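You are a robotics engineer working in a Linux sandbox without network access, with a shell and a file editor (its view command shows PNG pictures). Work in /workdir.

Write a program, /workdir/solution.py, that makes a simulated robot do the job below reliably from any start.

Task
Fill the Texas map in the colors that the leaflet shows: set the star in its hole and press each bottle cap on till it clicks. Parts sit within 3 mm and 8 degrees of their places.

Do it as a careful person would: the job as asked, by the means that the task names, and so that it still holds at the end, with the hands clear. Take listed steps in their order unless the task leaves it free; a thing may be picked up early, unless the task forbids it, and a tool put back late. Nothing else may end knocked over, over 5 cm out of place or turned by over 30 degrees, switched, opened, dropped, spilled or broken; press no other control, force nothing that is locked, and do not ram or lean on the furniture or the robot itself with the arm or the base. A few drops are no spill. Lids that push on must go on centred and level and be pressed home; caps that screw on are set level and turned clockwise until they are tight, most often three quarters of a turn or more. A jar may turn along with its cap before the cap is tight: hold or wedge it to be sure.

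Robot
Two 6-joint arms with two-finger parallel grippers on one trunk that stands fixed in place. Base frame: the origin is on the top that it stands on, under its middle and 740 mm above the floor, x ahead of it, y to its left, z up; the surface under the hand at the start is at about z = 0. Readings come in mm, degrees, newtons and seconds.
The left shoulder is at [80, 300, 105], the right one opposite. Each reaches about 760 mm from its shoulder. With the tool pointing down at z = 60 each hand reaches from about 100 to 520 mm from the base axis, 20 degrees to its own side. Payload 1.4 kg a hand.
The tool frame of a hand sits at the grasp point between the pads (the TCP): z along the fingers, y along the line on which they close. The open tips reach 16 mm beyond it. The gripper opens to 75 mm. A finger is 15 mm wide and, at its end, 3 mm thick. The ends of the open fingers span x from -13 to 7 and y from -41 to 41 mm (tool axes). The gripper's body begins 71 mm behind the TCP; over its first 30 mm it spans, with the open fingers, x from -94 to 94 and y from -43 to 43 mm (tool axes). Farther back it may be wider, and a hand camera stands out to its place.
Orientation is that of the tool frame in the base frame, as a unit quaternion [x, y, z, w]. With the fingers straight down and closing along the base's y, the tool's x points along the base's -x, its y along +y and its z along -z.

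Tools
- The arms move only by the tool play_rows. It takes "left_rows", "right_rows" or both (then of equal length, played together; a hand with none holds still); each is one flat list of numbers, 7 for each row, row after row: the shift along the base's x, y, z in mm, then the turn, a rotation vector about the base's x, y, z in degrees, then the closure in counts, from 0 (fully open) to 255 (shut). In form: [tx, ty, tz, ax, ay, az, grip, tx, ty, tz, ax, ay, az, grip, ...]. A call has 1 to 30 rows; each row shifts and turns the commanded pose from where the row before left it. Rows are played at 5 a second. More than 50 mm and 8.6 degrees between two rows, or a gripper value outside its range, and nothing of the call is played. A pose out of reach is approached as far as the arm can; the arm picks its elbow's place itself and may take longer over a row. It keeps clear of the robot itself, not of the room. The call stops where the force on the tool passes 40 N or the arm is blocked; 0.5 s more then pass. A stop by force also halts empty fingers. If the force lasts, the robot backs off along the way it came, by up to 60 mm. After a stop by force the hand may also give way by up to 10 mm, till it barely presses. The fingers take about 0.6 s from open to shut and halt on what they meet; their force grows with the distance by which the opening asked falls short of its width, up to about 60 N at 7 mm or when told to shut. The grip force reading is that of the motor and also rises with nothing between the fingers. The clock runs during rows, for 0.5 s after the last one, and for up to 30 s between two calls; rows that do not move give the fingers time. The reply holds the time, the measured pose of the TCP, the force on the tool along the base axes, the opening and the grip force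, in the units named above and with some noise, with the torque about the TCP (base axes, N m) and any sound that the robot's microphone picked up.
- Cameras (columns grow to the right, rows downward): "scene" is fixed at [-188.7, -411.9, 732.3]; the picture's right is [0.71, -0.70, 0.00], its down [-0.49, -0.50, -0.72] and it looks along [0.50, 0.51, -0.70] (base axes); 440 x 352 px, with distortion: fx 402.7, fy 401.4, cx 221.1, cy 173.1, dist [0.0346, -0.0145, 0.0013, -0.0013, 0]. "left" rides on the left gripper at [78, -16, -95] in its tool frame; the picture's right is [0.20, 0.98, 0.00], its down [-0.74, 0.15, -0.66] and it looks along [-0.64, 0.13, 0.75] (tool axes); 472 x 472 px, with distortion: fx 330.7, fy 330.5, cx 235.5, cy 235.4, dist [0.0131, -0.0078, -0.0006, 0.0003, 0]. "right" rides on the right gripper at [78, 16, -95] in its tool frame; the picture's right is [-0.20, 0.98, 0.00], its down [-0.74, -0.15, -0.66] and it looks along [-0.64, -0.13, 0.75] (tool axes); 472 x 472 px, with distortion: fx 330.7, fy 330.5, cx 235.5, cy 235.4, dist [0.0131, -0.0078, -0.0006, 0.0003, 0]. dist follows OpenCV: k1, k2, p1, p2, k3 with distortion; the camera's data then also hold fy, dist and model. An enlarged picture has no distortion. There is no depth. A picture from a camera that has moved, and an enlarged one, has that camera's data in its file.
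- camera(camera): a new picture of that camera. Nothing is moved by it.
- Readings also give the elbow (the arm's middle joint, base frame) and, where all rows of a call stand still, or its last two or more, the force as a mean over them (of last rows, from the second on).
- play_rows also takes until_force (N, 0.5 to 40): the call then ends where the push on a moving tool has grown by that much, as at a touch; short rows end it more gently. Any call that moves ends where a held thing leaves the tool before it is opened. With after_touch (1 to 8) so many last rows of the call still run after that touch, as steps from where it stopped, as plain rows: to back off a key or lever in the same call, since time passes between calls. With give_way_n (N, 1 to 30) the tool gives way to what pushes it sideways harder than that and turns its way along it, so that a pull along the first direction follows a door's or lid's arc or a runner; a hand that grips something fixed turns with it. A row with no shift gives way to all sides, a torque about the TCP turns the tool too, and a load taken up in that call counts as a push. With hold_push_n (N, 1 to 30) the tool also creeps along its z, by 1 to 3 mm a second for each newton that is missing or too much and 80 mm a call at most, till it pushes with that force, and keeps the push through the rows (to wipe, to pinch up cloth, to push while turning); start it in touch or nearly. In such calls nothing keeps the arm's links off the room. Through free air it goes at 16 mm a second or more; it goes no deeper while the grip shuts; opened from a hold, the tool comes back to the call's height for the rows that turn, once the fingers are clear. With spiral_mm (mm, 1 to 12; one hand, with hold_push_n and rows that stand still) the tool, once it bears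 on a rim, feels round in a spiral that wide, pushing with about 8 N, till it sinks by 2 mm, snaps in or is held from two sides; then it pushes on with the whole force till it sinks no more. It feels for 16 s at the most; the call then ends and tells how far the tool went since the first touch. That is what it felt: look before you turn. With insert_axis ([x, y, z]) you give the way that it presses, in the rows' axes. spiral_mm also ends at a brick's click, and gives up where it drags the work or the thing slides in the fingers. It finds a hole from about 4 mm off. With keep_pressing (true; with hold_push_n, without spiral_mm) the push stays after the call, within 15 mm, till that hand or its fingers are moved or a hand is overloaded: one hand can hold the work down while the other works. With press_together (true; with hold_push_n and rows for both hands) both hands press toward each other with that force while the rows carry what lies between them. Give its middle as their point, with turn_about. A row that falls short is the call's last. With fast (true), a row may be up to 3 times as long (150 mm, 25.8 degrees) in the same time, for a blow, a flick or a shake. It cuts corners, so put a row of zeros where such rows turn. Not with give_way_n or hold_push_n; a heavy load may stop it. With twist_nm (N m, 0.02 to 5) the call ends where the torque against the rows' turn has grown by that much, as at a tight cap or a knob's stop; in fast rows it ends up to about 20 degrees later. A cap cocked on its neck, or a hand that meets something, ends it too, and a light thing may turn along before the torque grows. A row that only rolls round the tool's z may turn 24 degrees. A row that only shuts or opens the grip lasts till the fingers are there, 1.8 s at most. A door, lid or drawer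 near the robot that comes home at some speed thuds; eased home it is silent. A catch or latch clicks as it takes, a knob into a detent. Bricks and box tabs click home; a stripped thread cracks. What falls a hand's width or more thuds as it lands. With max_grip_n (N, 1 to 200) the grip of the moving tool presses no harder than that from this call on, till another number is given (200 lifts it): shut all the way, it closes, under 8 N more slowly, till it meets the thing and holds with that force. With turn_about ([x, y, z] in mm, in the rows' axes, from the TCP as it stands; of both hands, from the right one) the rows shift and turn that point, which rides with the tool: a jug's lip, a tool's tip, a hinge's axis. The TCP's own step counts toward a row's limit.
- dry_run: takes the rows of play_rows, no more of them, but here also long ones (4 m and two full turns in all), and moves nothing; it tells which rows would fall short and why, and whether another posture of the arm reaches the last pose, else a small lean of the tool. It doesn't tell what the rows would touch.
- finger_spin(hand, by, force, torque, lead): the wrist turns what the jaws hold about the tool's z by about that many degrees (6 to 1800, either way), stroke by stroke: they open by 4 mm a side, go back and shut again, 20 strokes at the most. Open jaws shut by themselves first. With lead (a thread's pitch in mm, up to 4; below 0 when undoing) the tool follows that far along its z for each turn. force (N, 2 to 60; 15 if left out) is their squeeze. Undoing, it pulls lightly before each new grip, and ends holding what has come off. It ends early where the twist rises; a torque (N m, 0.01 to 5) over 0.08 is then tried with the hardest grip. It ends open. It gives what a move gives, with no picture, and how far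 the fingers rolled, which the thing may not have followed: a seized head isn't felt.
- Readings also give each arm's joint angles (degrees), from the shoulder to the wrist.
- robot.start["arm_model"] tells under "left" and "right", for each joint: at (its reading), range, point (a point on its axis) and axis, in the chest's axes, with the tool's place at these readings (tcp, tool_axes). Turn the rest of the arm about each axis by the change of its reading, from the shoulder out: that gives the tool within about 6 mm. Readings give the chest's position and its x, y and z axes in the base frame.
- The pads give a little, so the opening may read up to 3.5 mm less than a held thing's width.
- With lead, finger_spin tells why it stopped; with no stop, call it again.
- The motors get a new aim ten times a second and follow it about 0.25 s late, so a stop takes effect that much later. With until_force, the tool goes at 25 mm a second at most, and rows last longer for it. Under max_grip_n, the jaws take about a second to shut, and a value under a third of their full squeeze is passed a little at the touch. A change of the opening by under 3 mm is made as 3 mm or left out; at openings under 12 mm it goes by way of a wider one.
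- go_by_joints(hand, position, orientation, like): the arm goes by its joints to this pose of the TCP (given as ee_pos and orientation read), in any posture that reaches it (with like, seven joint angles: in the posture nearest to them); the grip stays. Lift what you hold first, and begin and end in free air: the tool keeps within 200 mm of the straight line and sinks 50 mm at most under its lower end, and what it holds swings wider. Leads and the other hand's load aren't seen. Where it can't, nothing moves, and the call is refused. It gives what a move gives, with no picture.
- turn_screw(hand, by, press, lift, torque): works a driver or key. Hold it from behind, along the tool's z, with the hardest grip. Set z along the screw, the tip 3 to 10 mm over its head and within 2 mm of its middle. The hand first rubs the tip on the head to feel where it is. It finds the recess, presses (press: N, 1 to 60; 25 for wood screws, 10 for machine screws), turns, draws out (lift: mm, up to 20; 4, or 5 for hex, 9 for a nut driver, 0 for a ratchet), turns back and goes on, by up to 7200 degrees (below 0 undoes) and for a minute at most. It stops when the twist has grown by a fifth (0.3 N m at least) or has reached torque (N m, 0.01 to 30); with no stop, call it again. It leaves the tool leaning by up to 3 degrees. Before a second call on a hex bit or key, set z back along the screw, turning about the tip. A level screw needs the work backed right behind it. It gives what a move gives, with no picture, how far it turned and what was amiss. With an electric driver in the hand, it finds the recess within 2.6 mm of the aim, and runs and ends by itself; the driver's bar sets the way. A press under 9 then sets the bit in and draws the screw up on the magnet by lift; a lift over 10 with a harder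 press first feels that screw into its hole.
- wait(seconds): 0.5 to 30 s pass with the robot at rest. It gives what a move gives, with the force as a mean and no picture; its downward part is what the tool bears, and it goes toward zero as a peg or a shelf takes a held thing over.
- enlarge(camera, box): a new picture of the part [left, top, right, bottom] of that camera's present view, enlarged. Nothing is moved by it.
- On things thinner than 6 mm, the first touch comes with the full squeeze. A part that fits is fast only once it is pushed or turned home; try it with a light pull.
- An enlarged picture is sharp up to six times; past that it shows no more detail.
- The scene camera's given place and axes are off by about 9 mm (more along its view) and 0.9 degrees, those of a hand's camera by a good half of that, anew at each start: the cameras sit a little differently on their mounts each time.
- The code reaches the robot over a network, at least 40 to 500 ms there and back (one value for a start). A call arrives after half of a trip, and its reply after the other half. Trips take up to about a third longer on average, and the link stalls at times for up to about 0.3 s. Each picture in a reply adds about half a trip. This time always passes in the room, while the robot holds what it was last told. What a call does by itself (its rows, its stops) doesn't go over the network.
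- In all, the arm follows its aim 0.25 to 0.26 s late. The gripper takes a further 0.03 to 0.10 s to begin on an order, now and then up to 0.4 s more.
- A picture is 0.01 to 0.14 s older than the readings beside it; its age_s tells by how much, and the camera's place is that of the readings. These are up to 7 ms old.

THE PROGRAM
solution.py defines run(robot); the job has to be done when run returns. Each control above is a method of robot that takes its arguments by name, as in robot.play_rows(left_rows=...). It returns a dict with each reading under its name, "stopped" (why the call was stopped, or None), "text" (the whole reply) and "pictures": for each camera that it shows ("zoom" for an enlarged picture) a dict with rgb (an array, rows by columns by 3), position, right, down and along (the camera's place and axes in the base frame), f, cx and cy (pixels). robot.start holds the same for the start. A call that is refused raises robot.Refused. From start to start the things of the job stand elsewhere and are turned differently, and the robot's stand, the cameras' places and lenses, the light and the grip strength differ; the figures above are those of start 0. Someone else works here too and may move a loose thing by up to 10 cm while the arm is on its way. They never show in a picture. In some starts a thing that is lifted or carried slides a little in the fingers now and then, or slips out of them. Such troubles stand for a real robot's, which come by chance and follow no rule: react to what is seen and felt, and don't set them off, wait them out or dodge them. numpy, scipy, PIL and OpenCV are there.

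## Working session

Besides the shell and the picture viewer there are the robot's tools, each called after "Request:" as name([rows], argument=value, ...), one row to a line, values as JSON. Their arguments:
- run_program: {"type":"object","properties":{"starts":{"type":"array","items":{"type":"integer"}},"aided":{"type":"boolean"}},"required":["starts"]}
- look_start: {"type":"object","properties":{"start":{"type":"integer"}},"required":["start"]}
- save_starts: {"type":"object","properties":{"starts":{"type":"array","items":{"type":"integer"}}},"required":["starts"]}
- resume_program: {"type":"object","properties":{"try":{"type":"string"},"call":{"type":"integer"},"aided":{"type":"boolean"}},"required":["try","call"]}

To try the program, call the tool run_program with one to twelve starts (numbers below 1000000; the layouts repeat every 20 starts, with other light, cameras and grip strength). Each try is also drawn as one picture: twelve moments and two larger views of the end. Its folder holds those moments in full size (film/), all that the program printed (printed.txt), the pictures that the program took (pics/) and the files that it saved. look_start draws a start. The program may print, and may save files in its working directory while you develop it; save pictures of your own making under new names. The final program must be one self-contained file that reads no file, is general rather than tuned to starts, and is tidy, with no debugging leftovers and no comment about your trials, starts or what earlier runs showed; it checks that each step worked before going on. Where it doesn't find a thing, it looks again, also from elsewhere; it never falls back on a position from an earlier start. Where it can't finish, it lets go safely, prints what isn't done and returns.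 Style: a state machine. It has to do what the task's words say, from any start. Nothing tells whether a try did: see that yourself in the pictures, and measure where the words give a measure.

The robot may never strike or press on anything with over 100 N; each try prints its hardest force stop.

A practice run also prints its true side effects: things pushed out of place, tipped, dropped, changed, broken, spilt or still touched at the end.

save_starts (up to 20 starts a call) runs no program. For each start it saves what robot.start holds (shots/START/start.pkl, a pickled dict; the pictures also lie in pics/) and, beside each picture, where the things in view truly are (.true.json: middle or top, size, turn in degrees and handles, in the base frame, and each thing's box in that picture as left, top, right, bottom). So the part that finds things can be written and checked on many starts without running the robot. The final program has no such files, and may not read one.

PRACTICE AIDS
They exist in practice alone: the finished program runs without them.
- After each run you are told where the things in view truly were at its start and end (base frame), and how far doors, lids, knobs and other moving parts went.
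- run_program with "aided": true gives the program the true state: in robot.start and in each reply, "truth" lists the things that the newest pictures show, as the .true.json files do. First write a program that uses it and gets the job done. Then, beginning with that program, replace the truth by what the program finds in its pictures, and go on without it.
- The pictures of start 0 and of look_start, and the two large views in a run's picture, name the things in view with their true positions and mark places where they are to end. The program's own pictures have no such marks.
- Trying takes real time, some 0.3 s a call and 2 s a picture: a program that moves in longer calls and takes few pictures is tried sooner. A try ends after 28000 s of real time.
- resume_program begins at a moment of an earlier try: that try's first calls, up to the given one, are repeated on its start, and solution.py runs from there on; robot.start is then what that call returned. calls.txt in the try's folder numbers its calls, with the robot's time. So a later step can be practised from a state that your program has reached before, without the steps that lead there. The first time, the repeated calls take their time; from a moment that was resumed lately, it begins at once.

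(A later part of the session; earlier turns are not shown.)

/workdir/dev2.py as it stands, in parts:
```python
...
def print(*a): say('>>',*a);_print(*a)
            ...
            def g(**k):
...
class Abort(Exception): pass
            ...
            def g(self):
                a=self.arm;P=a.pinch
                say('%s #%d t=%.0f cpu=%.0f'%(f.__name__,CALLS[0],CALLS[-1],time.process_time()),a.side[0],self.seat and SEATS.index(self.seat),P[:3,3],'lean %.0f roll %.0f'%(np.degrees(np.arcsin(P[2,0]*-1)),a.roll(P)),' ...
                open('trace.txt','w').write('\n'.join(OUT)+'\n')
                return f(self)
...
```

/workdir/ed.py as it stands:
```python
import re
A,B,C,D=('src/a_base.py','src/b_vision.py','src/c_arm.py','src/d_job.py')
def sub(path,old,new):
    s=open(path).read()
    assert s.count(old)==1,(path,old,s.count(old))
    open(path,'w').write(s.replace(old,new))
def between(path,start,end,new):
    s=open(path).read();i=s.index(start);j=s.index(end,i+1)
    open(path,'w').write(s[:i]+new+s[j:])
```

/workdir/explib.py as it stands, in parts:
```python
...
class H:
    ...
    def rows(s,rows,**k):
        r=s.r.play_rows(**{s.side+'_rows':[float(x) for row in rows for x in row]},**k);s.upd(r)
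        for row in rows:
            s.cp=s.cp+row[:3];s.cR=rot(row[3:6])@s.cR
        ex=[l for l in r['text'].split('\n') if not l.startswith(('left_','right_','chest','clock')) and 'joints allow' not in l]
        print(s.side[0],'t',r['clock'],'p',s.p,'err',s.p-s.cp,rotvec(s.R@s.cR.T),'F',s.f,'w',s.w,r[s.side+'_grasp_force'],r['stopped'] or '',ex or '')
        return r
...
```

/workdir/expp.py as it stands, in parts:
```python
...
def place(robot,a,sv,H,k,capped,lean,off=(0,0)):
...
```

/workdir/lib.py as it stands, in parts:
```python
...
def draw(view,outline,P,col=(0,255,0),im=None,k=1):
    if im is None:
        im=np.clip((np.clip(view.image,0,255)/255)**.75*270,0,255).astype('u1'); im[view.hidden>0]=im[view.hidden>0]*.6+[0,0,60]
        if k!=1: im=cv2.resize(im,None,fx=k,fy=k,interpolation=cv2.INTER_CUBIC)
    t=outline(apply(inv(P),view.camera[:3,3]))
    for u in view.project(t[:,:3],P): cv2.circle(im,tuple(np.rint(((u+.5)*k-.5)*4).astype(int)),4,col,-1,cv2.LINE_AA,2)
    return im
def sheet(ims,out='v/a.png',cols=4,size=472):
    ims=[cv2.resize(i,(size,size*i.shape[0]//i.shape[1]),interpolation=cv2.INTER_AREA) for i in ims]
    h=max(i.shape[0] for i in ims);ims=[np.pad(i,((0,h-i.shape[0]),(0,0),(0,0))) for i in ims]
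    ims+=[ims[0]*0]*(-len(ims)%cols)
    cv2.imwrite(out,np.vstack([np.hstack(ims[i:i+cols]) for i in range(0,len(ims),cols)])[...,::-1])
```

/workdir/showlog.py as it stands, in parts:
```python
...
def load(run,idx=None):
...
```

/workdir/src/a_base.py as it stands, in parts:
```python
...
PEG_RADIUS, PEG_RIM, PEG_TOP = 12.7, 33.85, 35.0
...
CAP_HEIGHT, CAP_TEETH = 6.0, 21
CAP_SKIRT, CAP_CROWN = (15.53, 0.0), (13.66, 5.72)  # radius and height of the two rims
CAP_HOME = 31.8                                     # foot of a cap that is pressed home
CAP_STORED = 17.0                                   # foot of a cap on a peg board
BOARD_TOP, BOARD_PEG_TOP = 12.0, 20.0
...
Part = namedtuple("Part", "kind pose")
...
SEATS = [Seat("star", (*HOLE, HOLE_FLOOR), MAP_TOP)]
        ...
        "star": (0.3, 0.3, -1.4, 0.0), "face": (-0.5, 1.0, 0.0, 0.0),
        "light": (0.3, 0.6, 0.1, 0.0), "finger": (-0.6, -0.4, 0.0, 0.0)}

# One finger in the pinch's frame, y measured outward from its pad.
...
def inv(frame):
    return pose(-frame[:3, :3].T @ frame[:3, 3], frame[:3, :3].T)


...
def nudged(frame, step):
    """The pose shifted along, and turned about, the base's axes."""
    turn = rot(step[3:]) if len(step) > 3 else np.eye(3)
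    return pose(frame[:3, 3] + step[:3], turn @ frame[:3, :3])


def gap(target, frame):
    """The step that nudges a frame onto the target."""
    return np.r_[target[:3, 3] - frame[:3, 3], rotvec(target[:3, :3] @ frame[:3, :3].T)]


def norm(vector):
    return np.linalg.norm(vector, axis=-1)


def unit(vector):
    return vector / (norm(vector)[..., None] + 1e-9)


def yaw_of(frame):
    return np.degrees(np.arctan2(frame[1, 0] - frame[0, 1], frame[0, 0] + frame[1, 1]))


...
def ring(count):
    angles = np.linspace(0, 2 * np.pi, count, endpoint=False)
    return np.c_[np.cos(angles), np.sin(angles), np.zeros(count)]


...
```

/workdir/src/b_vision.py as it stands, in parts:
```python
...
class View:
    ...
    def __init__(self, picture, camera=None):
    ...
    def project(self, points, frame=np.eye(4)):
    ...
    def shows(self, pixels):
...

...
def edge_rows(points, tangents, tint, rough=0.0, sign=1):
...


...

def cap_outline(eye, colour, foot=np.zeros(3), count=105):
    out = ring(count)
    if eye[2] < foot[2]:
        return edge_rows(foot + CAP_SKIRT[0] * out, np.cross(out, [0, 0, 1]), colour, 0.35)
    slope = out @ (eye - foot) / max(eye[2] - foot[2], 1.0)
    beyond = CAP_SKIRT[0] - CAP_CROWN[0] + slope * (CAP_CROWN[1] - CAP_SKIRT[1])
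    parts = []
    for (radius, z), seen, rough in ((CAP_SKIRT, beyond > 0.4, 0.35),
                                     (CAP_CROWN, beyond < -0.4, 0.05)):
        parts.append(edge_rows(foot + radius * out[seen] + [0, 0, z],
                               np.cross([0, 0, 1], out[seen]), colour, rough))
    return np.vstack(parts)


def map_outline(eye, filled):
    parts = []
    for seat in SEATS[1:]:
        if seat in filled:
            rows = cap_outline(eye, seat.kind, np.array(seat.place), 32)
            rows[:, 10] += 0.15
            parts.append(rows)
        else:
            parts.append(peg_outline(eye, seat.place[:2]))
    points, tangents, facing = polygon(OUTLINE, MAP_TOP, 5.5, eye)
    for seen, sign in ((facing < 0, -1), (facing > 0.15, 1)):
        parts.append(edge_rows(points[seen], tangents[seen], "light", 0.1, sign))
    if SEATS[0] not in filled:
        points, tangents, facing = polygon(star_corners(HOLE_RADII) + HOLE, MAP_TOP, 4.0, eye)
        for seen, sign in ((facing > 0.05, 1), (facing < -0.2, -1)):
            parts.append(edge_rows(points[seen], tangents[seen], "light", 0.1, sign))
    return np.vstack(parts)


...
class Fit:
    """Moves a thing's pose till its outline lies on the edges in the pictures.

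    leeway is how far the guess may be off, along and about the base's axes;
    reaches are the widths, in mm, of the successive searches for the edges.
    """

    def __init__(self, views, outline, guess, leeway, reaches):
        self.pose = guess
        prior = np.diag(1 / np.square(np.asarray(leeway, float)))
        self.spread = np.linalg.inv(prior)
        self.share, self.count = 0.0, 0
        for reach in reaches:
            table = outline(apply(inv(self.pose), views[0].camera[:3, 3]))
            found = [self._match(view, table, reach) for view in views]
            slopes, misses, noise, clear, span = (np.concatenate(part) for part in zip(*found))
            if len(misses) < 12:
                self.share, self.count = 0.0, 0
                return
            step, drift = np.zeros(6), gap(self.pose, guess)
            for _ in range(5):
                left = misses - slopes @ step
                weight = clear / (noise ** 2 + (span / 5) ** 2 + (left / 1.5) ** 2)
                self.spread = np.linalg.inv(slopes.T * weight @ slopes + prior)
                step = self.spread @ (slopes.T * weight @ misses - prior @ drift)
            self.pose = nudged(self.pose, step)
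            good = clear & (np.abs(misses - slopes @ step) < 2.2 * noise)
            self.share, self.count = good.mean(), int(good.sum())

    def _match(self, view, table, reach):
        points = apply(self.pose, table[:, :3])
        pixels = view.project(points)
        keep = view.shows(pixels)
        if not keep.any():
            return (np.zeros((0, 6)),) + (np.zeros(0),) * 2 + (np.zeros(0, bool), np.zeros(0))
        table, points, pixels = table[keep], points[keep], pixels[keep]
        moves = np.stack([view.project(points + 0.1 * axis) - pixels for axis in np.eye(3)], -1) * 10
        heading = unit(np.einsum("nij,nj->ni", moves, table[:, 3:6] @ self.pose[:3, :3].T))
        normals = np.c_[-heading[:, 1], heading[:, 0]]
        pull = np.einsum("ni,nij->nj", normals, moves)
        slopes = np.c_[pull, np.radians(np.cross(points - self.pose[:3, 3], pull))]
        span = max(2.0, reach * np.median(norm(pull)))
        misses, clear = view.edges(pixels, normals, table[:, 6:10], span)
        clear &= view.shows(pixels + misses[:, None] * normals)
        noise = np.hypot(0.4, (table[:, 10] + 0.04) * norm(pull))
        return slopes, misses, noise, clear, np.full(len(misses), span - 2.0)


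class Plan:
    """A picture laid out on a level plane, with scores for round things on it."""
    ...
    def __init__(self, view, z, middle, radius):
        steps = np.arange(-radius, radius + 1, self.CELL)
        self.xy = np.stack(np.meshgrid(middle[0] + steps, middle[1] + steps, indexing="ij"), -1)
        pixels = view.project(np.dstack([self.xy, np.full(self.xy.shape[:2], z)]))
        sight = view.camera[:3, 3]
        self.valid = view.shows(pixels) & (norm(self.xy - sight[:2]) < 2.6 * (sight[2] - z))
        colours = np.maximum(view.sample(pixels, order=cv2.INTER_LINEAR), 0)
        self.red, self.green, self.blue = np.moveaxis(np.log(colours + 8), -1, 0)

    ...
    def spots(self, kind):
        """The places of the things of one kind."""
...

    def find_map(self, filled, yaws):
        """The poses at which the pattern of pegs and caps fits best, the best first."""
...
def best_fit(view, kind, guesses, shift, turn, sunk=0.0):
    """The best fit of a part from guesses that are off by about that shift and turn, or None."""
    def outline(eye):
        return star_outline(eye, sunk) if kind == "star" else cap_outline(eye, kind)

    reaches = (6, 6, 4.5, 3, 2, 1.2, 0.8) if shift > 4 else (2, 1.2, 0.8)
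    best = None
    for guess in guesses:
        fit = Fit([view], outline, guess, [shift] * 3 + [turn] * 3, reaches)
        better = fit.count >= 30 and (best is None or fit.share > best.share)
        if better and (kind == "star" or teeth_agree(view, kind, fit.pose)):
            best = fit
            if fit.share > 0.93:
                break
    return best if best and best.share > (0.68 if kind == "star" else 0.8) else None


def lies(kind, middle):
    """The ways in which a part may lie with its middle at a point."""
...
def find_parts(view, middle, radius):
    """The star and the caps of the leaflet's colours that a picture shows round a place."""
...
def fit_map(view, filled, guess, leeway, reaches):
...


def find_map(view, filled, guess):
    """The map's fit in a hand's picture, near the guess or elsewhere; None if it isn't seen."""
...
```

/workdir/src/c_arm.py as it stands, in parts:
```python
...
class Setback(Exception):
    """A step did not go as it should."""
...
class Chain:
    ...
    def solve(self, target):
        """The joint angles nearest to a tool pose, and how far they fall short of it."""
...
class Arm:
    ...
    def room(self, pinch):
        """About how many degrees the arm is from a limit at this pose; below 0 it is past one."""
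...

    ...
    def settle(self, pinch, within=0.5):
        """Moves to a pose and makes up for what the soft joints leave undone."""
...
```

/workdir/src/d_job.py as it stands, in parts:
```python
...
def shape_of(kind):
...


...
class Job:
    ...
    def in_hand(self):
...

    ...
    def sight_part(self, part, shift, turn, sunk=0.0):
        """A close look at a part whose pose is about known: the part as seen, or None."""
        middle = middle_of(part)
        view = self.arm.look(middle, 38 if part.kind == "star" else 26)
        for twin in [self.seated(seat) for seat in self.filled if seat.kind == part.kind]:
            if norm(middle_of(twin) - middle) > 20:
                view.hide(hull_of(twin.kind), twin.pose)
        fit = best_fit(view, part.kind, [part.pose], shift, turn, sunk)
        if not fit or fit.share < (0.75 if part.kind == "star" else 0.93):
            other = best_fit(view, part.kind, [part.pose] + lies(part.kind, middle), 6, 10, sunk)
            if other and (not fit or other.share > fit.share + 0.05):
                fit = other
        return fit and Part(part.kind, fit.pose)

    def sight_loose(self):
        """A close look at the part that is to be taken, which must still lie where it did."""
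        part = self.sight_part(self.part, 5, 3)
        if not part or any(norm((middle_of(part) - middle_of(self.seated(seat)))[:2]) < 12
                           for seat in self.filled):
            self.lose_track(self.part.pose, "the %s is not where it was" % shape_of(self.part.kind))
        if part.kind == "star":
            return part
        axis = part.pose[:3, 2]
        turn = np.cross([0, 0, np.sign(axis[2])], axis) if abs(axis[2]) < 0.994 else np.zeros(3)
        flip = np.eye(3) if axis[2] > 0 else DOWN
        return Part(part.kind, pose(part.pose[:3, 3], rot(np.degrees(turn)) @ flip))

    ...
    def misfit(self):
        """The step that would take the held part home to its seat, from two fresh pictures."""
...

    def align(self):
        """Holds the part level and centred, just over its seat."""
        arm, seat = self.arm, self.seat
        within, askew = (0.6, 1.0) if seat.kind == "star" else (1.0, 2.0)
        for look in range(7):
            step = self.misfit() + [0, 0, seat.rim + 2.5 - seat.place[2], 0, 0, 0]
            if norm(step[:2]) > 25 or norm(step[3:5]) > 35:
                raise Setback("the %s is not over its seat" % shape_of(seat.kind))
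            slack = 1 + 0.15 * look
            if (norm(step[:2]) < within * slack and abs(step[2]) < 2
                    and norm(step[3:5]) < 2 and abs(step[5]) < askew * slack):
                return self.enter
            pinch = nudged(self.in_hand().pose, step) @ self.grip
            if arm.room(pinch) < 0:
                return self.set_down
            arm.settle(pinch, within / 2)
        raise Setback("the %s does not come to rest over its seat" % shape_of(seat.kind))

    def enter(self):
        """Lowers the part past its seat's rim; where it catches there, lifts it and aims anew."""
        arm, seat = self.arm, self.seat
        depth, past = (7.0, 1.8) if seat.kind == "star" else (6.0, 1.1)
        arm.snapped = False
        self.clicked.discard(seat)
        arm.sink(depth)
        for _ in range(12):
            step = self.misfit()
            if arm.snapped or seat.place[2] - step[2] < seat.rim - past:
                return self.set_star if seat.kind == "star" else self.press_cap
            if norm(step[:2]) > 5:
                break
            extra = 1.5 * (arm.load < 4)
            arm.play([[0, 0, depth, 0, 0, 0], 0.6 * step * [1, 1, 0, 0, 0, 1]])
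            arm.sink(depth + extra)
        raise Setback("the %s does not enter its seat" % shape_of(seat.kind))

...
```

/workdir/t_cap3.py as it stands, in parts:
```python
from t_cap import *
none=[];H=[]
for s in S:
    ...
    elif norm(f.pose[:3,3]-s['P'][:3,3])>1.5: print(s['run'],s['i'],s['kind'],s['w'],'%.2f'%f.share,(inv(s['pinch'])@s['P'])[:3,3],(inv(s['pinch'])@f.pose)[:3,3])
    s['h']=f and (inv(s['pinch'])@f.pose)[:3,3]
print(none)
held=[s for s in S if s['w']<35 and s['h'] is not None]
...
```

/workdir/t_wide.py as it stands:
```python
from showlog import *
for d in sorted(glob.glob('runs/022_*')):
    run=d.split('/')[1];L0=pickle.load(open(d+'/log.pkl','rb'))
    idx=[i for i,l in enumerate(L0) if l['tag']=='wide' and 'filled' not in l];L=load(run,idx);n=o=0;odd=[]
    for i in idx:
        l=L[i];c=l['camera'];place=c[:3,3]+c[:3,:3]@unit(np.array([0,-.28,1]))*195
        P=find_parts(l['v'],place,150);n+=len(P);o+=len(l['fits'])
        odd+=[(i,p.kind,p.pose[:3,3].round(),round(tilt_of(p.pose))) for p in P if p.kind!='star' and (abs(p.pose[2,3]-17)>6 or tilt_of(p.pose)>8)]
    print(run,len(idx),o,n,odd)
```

View /workdir/v/a.png

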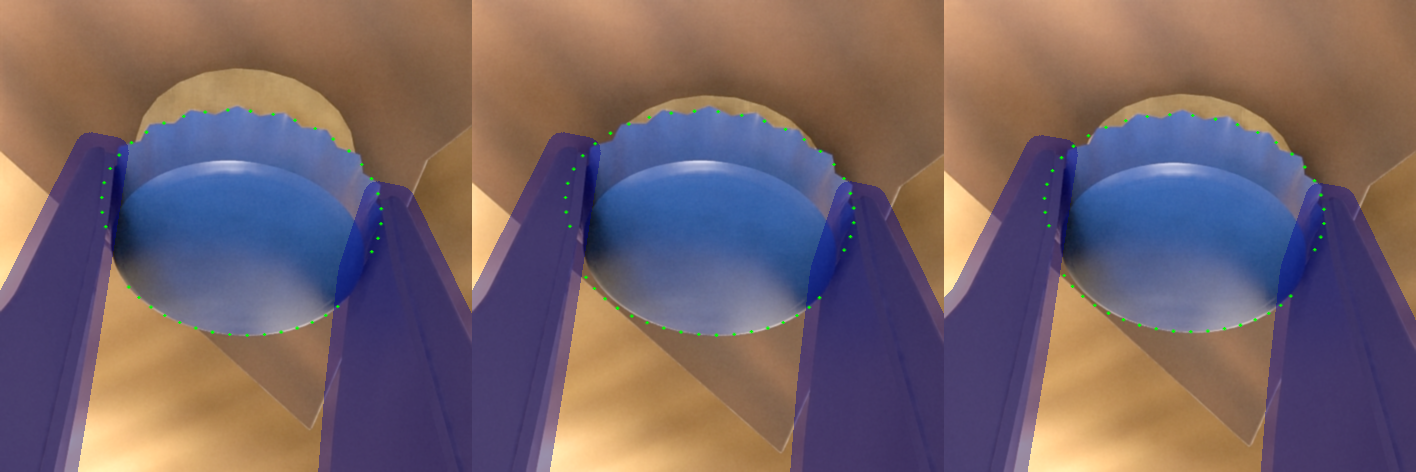

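```bash
cd /workdir && python3 - <<'EOF'
from ed import *
sub(A,'''        "light": (0.3, 0.6, 0.1, 0.0), "finger": (-0.6, -0.4, 0.0, 0.0)}
''','''        "light": (0.3, 0.6, 0.1, 0.0), "finger": (-0.6, -0.4, 0.0, 0.0),
        "crease": (0.0, 0.0, 0.0, 1.0)}
''')
sub(A,'''CAP_SKIRT, CAP_CROWN = (15.53, 0.0), (13.66, 5.72)  # radius and height of the two rims
''','''CAP_SKIRT, CAP_CROWN = (15.53, 0.0), (13.66, 5.72)  # radius and height of the two rims
CAP_CREASE = (13.7, 5.5)                            # where the crown meets the fluted skirt
''')
between(B,'def cap_outline','def map_outline','''def cap_outline(eye, colour, foot=np.zeros(3), count=105):
    out = ring(count)
    if eye[2] < foot[2]:
        return edge_rows(foot + CAP_SKIRT[0] * out, np.cross(out, [0, 0, 1]), colour, 0.35)
    slope = out @ (eye - foot) / max(eye[2] - foot[2], 1.0)
    beyond = CAP_SKIRT[0] - CAP_CROWN[0] + slope * (CAP_CROWN[1] - CAP_SKIRT[1])
    edges = ((CAP_SKIRT, beyond > 0.4, colour, 0.35), (CAP_CROWN, beyond < -0.4, colour, 0.05),
             (CAP_CREASE, beyond > 3.0, "crease", 0.08))
    return np.vstack([edge_rows(foot + radius * out[seen] + [0, 0, z],
                                np.cross([0, 0, 1], out[seen]), tint, rough)
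                      for (radius, z), seen, tint, rough in edges])


def silhouette(table):
    return table[table[:, 6:9].any(1)]


''')
sub(B,"rows = cap_outline(eye, seat.kind, np.array(seat.place), 32)","rows = silhouette(cap_outline(eye, seat.kind, np.array(seat.place), 32))")
sub(B,'''            found = [self._match(view, table, reach) for view in views]
            slopes, misses, noise, clear, span = (np.concatenate(part) for part in zip(*found))
            if len(misses) < 12:
                self.share, self.count = 0.0, 0
                return
''','''            table = table[view.shows(view.project(table[:, :3], self.pose))]
            if len(silhouette(table)) < 12:
                self.share, self.count = 0.0, 0
                return
            slopes, misses, noise, clear, span = self._match(
                view, silhouette(table) if reach > 2 else table, reach)
''')
sub(B,"views[0].camera","view.camera")
sub(B,"def __init__(self, views, outline","def __init__(self, view, outline")
sub(B,"edges in the pictures.","edges in a picture.")
sub(B,'''        keep = view.shows(pixels)
        if not keep.any():
            return (np.zeros((0, 6)),) + (np.zeros(0),) * 2 + (np.zeros(0, bool), np.zeros(0))
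        table, points, pixels = table[keep], points[keep], pixels[keep]
''','')
sub(B,"np.full(len(misses), span - 2.0)","span - 2.0")
sub(B,'''        self.spread = np.linalg.inv(prior)
''','')
sub(B,'''                self.spread = np.linalg.inv(slopes.T * weight @ slopes + prior)
                step = self.spread @ (slopes.T * weight @ misses - prior @ drift)
''','''                step = np.linalg.solve(slopes.T * weight @ slopes + prior,
                                       slopes.T * weight @ misses - prior @ drift)
''')
for p in (B,C):
    s=open(p).read().replace('Fit([view],','Fit(view,');open(p,'w').write(s)
EOF
cat >> t_cap3.py <<'EOF'
d=[norm(a['h']-b['h']) for a,b in zip(held,held[1:]) if a['run']==b['run'] and b['i']-a['i']==2];print(np.percentile(d,[50,90,99,100]))
print(np.percentile(SH,[0,1,5,50]))
EOF
sed -i "s/^none=\[\];H=\[\]/none=[];SH=[]/; s/^    s\['h'\]=f and/    SH.append(f.share if f else 0);s['h']=f and/" t_cap3.py; python3 t_cap3.py; python3 t_wide.py
```

```text
022_start0 66 blue 29.1 0.97 [ 4.25  0.   -4.59] [ 1.93  0.06 -0.63]
022_start0 70 blue 29.1 0.98 [ 3.29  0.17 -3.16] [ 1.81  0.14 -0.58]
022_start17 181 red 45.8 0.99 [ 0.24  1.3  49.18] [ 9.19 -0.46 35.73]
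022_start17 182 red 45.8 0.99 [ 1.65  0.2  51.32] [ 9.94 -1.27 38.09]
022_start19 60 blue 29.2 0.90 [ 2.52 -0.7  -4.51] [ 1.16 -0.17 -2.47]
022_start19 62 blue 29.2 0.97 [ 2.07 -0.38 -3.77] [ 0.83  0.01 -1.95]
022_start19 64 blue 29.2 0.97 [ 2.02 -0.36 -3.67] [ 1.05 -0.07 -2.26]
022_start19 66 blue 29.2 0.95 [ 2.15 -0.44 -3.87] [ 1.11 -0.13 -2.35]
022_start19 68 blue 29.2 0.93 [ 2.55 -0.61 -4.48] [ 1.37 -0.26 -2.75]
[('022_start14', 152, 'red')]
step 022_start17 46 blue [ 1.28 -0.18  0.25] [ 2.69 -0.13  1.36]
step 022_start19 58 blue [ 0.21  0.26 -1.1 ] [ 1.16 -0.17 -2.47]
step 022_start19 68 blue [ 1.37 -0.26 -2.75] [ 0.1   0.29 -0.87]
[0.09 0.3  1.21 2.33]
[0.   0.84 0.9  0.99]
022_start0 5 21 21 [(6, 'blue', array([268., 284.,  10.]), 16), (7, 'blue', array([319., 332.,  19.]), 8), (8, 'blue', array([320., 229.,  11.]), 1)]
022_start1 5 24 25 [(8, 'white', array([280., 179.,  -6.]), 8), (8, 'red', array([280., 293.,  11.]), 22)]
022_start11 14 26 26 [(6, 'blue', array([224., 231.,  18.]), 10), (6, 'red', array([225., 282.,  18.]), 9)]
022_start12 4 21 20 [(5, 'blue', array([ 262., -254.,    8.]), 8), (5, 'red', array([ 262., -309.,   10.]), 18)]
022_start14 4 20 20 [(4, 'red', array([ 276., -352.,   13.]), 20), (6, 'red', array([258., 296.,  20.]), 175), (7, 'blue', array([309., 296.,  19.]), 10), (7, 'blue', array([311., 194.,  16.]), 8), (7, 'white', array([314., 246.,  -2.]), 1)]
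022_start17 8 40 40 [(5, 'blue', array([ 233., -141.,   -1.]), 176)]
022_start19 5 24 23 [(4, 'white', array([ 273., -355.,   15.]), 175), (6, 'white', array([ 222., -254.,   10.]), 16), (7, 'white', array([224., 190.,   9.]), 171), (7, 'white', array([236.,  57.,  -3.]), 177), (8, 'white', array([278., 238.,  14.]), 174)]
022_start4 5 18 18 [(6, 'blue', array([ 326., -255.,    6.]), 167), (8, 'white', array([257., 241.,  -1.]), 0)]
```

```bash
cd /workdir && cat > t_w2.py <<'EOF'
from showlog import *
ims=[]
for run,i in (('022_start14',7),('022_start1',8),('022_start17',5),('022_start19',7),('022_start14',152)):
    l=load(run,[i])[i];c=l['camera'];place=c[:3,3]+c[:3,:3]@unit(np.array([0,-.28,1]))*195
    im=None
    P=find_parts(l['v'],place,150) if l['tag']=='wide' else [Part(l['fits'][0][0],l['fits'][0][1])]
    for p in P:
        if p.kind!='star': im=draw(l['v'],lambda e:cap_outline(e,p.kind,count=36),p.pose,im=im,k=2)
    ims.append(im)
sheet(ims,cols=3,size=620)
EOF
python3 t_w2.py
```

```text
(no output)
```

View /workdir/v/a.png

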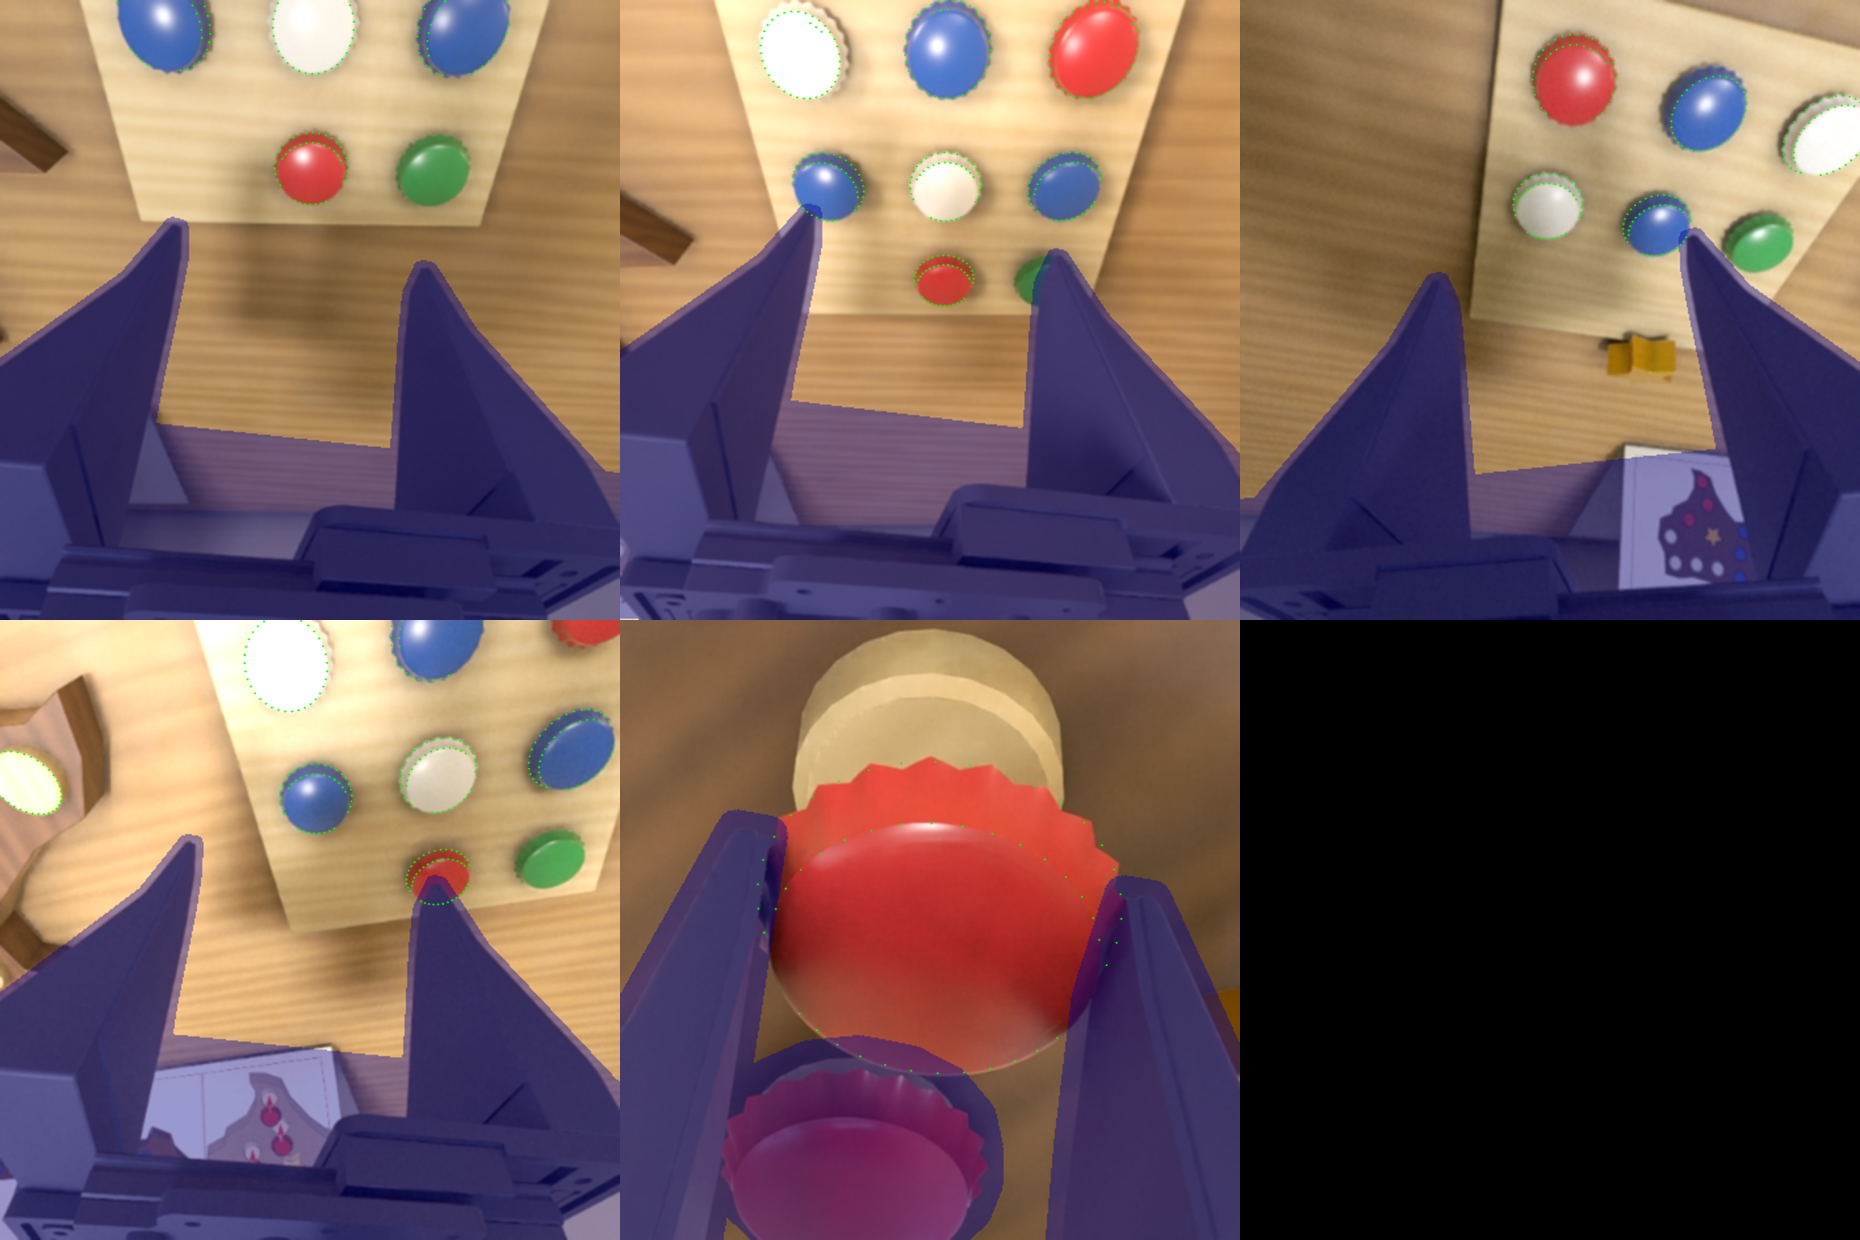

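```bash
cd /workdir && python3 - <<'EOF'
from ed import *
sub(B,'''def silhouette(table):
    return table[table[:, 6:9].any(1)]
''','''def on_silhouette(table):
    return table[:, 6:9].any(1)
''')
sub(B,'''            rows = silhouette(cap_outline(eye, seat.kind, np.array(seat.place), 32))
            rows[:, 10] += 0.15
            parts.append(rows)
''','''            rows = cap_outline(eye, seat.kind, np.array(seat.place), 32)
            rows[:, 10] += 0.15
            parts.append(rows[on_silhouette(rows)])
''')
sub(B,'''            table = table[view.shows(view.project(table[:, :3], self.pose))]
            if len(silhouette(table)) < 12:
                self.share, self.count = 0.0, 0
                return
            slopes, misses, noise, clear, span = self._match(
                view, silhouette(table) if reach > 2 else table, reach)
''','''            shown = view.shows(view.project(table[:, :3], self.pose))
            table = table[shown & (on_silhouette(table) | (reach <= 2))]
            if on_silhouette(table).sum() < 12:
                self.share, self.count = 0.0, 0
                return
            slopes, misses, noise, clear, span = self._match(view, table, reach)
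''')
sub(B,"good = clear & (np.abs(misses - slopes @ step) < 2.2 * noise)","good = (clear & (np.abs(misses - slopes @ step) < 2.2 * noise))[on_silhouette(table)]")
sub(D,'''        view = self.arm.look(middle, 38 if part.kind == "star" else 26)
''','''        view = self.arm.look(middle, (34 if part.kind == "star" else 22) + 2 * shift)
''')
sub(D,'''            other = best_fit(view, part.kind, [part.pose] + lies(part.kind, middle), 6, 10, sunk)
''','''            spots = Plan(view, middle[2], middle, 60).spots(part.kind)
            spot = next((spot for spot in spots if norm(spot - middle[:2]) < 25), middle[:2])
            guesses = [part.pose] + lies(part.kind, np.r_[spot, middle[2]])
            other = best_fit(view, part.kind, guesses, 6, 10, sunk)
''')
sub(D,"self.sight_part(self.part, 5, 3)","self.sight_part(self.part, 6, 3)")
between(D,'    def align(self):','    def enter(self):','''    def align(self):
        """Holds the part level and centred, just over its seat."""
        arm, seat = self.arm, self.seat
        for look in range(7):
            step = self.misfit() + [0, 0, seat.rim + 2.5 - seat.place[2], 0, 0, 0]
            if norm(step[:2]) > 25 or norm(step[3:5]) > 35:
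                raise Setback("the %s is not over its seat" % shape_of(seat.kind))
            slack = 1 + 0.25 * look
            if (norm(step[:2]) < 0.7 * slack and abs(step[2]) < 1.3 * slack
                    and norm(step[3:5]) < 2 and abs(step[5]) < 0.7 * slack):
                return self.enter
            pinch = nudged(self.in_hand().pose, step) @ self.grip
            if arm.room(pinch) < 0:
                return self.set_down
            arm.settle(pinch)
        raise Setback("the %s does not come to rest over its seat" % shape_of(seat.kind))

''')
EOF
python3 t_cap3.py; python3 t_wide.py
cat > t_map.py <<'EOF'
from showlog import *
for d in sorted(glob.glob('runs/022_*')):
    run=d.split('/')[1];L0=pickle.load(open(d+'/log.pkl','rb'))
    idx=[i for i,l in enumerate(L0) if 'filled' in l];L=load(run,idx);R=[]
    for i in idx:
        l=L[i];f=find_map(l['v'],{SEATS[k] for k in l['filled']},l['guess']);R.append((f.share,f.count,norm(gap(f.pose,l['fits'][0][1])[:3])) if f else (0,0,0))
    R=np.array(R);print(run,len(R),R.min(0),R.max(0),np.median(R,0))
EOF
python3 t_map.py
```

```text
022_start0 66 blue 29.1 0.99 [ 4.25  0.   -4.59] [ 1.93  0.06 -0.63]
022_start0 70 blue 29.1 1.00 [ 3.29  0.17 -3.16] [ 1.81  0.14 -0.58]
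022_start17 181 red 45.8 1.00 [ 0.24  1.3  49.18] [ 9.19 -0.46 35.73]
022_start17 182 red 45.8 1.00 [ 1.65  0.2  51.32] [ 9.94 -1.27 38.09]
022_start19 60 blue 29.2 0.85 [ 2.52 -0.7  -4.51] [ 1.16 -0.17 -2.47]
022_start19 62 blue 29.2 0.96 [ 2.07 -0.38 -3.77] [ 0.83  0.01 -1.95]
022_start19 64 blue 29.2 0.96 [ 2.02 -0.36 -3.67] [ 1.05 -0.07 -2.26]
022_start19 66 blue 29.2 0.93 [ 2.15 -0.44 -3.87] [ 1.11 -0.13 -2.35]
022_start19 68 blue 29.2 0.90 [ 2.55 -0.61 -4.48] [ 1.37 -0.26 -2.75]
[]
step 022_start17 46 blue [ 1.28 -0.18  0.25] [ 2.69 -0.13  1.36]
step 022_start19 58 blue [ 0.21  0.26 -1.1 ] [ 1.16 -0.17 -2.47]
step 022_start19 68 blue [ 1.37 -0.26 -2.75] [ 0.1   0.29 -0.87]
[0.09 0.31 1.2  2.33]
[0.85 0.94 0.97 1.  ]
022_start0 5 21 21 [(8, 'blue', array([320., 229.,  11.]), 1)]
022_start1 5 24 25 [(8, 'white', array([279., 180.,  -4.]), 4)]
022_start11 14 26 26 [(6, 'red', array([225., 282.,  18.]), 9)]
022_start12 4 21 21 [(5, 'blue', array([ 262., -254.,    8.]), 8), (5, 'white', array([ 263., -197.,    1.]), 2)]
022_start14 4 20 20 [(7, 'blue', array([309., 296.,  19.]), 10), (7, 'blue', array([314., 187.,  -1.]), 2), (7, 'white', array([314., 246.,  -2.]), 1)]
022_start17 8 40 40 [(5, 'blue', array([ 233., -141.,   -1.]), 176)]
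022_start19 5 24 22 [(7, 'white', array([224., 190.,   9.]), 7)]
022_start4 5 18 18 [(8, 'white', array([257., 241.,  -1.]), 0)]
022_start0 81 [ 0.78 66.    0.  ] [  1.   446.     0.05] [  0.94 154.     0.  ]
022_start1 85 [ 0.83 72.    0.  ] [  0.99 422.     0.02] [  0.9 174.    0. ]
022_start11 67 [ 0.86 67.    0.  ] [  0.99 418.     0.03] [  0.94 175.     0.  ]
022_start12 61 [ 0.8 58.   0. ] [  1.   415.     0.05] [  0.95 180.     0.  ]
022_start14 70 [ 0.86 63.    0.  ] [  0.99 387.     0.06] [  0.94 170.     0.  ]
022_start17 73 [ 0.83 58.    0.  ] [  1.   414.     0.01] [  0.92 174.     0.  ]
022_start19 69 [ 0.71 91.    0.  ] [  0.99 404.     0.05] [  0.95 177.     0.  ]
022_start4 78 [0. 0. 0.] [  0.99 407.     0.02] [  0.96 173.5    0.  ]
```

```bash
cd /workdir && grep -n "map NONE\|map 0\.[67]" runs/022_*/trace.txt | cut -c1-150; python3 - <<'EOF'
from showlog import *
import re
ims=[]
for run in ('022_start4','022_start19','022_start0'):
    idx=[int(m) for m in re.findall(r'\[(\d+)\] map (?:NONE|0\.[67])',open(f'runs/{run}/trace.txt').read())][:2]
    L=load(run,idx)
    for i in idx:
        l=L[i];ims.append(draw(l['v'],lambda e:map_outline(e,{SEATS[k] for k in l['filled']}),l['fits'][0][1],k=2))
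sheet(ims[:3],cols=3,size=620)
EOF
```

```text
runs/022_start0/trace.txt:466:   [195] map 0.78 81 [ 0.8 -1.3  1.7 -0.3 -0.3  0.2] foot [-0.   0.9 32.9] load 0.1
runs/022_start19/trace.txt:6:   [2] map 0.70 265 [-1.7 -4.1 -1.2  0.1  1.7 -4.5] foot  load -0.5
runs/022_start4/trace.txt:3:   [0] map NONE 0.14 62
```

View /workdir/v/a.png

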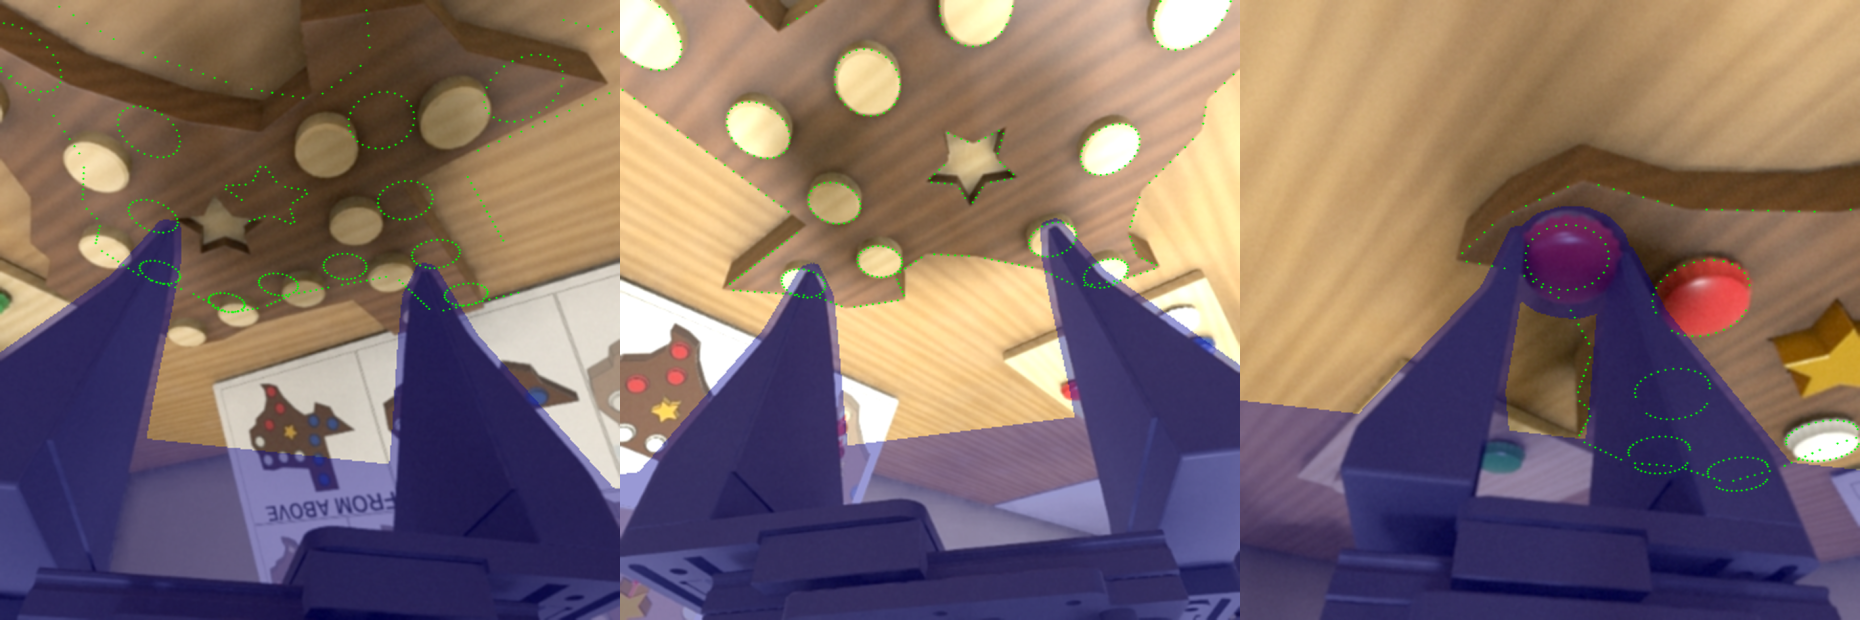

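```bash
cd /workdir && cat > t_map2.py <<'EOF'
from showlog import *
l=load('022_start4',[0])[0];v=l['v'];g=l['guess']
plan=Plan(v,PEG_RIM,g[:2,3],260);print(g[:3,3],yaw_of(g))
for yaws in (yaw_of(g)+np.arange(-9,10,3),range(0,360,3)):
    for c in plan.find_map(set(),yaws):
        f=fit_map(v,set(),c,[15,15,15,4,4,4],(6,5,4,3,2,1,.7));f2=fit_map(v,set(),f.pose,[15,15,15,4,4,4],(6,5,4,3,2,1,.7));print(c[:3,3],yaw_of(c),'%.2f'%f.share,f.count,gap(f.pose,c),'%.2f'%f2.share,gap(f2.pose,c))
# how often does the search find the map from a displaced guess?
rng=np.random.default_rng(1)
for reaches,again in (((6,5,4,3,2,1,.7),0),((9,8,6,5,4,3,2,1,.7),0),((6,6,6,5,4,3,2,1,.7),0)):
  ok=n=0
  for d in sorted(glob.glob('runs/022_*')):
    run=d.split('/')[1];L0=pickle.load(open(d+'/log.pkl','rb'))
    idx=[i for i,l in enumerate(L0) if 'filled' in l][:5];L=load(run,idx)
    for i in idx:
        l=L[i];filled={SEATS[k] for k in l['filled']};g=l['guess'];plan=Plan(l['v'],PEG_RIM,g[:2,3],260);n+=1
        F=[fit_map(l['v'],filled,c,[15,15,15,4,4,4],reaches) for c in plan.find_map(filled,range(0,360,3))]
        ok+=any(f.share>.75 and f.count>130 for f in F)
  print(reaches,ok,n)
EOF
python3 t_map2.py
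```

```text
[363.87   3.76   0.  ] -88.17229719623796
[317.87  -8.24   0.  ] -97.17229719623796 0.23 88 [ 0.05 -1.5  -3.09  2.07 -3.79  2.14] 0.21 [-0.2  -1.14 -3.06  2.64 -3.55  2.09]
[379.87 -38.24   0.  ] 3.0000000000000004 0.20 96 [-0.08 -2.57  1.66 -2.81  0.66 -1.1 ] 0.24 [-2.84 -2.33  5.15 -3.82  2.62 -0.83]
[345.87 -14.24   0.  ] -167.99999999999997 0.20 76 [ 5.71 -5.28 -6.67 -1.74 -2.53  0.67] 0.22 [ 6.41 -6.27 -6.99 -2.78 -3.66  0.89]
[421.87 -62.24   0.  ] 138.0 0.18 87 [ 2.38 -2.98 -0.83 -1.37 -1.02 -1.32] 0.18 [ 2.8  -3.82 -0.74 -2.14 -0.75 -1.56]
(6, 5, 4, 3, 2, 1, 0.7) 38 40
(9, 8, 6, 5, 4, 3, 2, 1, 0.7) 38 40
(6, 6, 6, 5, 4, 3, 2, 1, 0.7) 38 40
```

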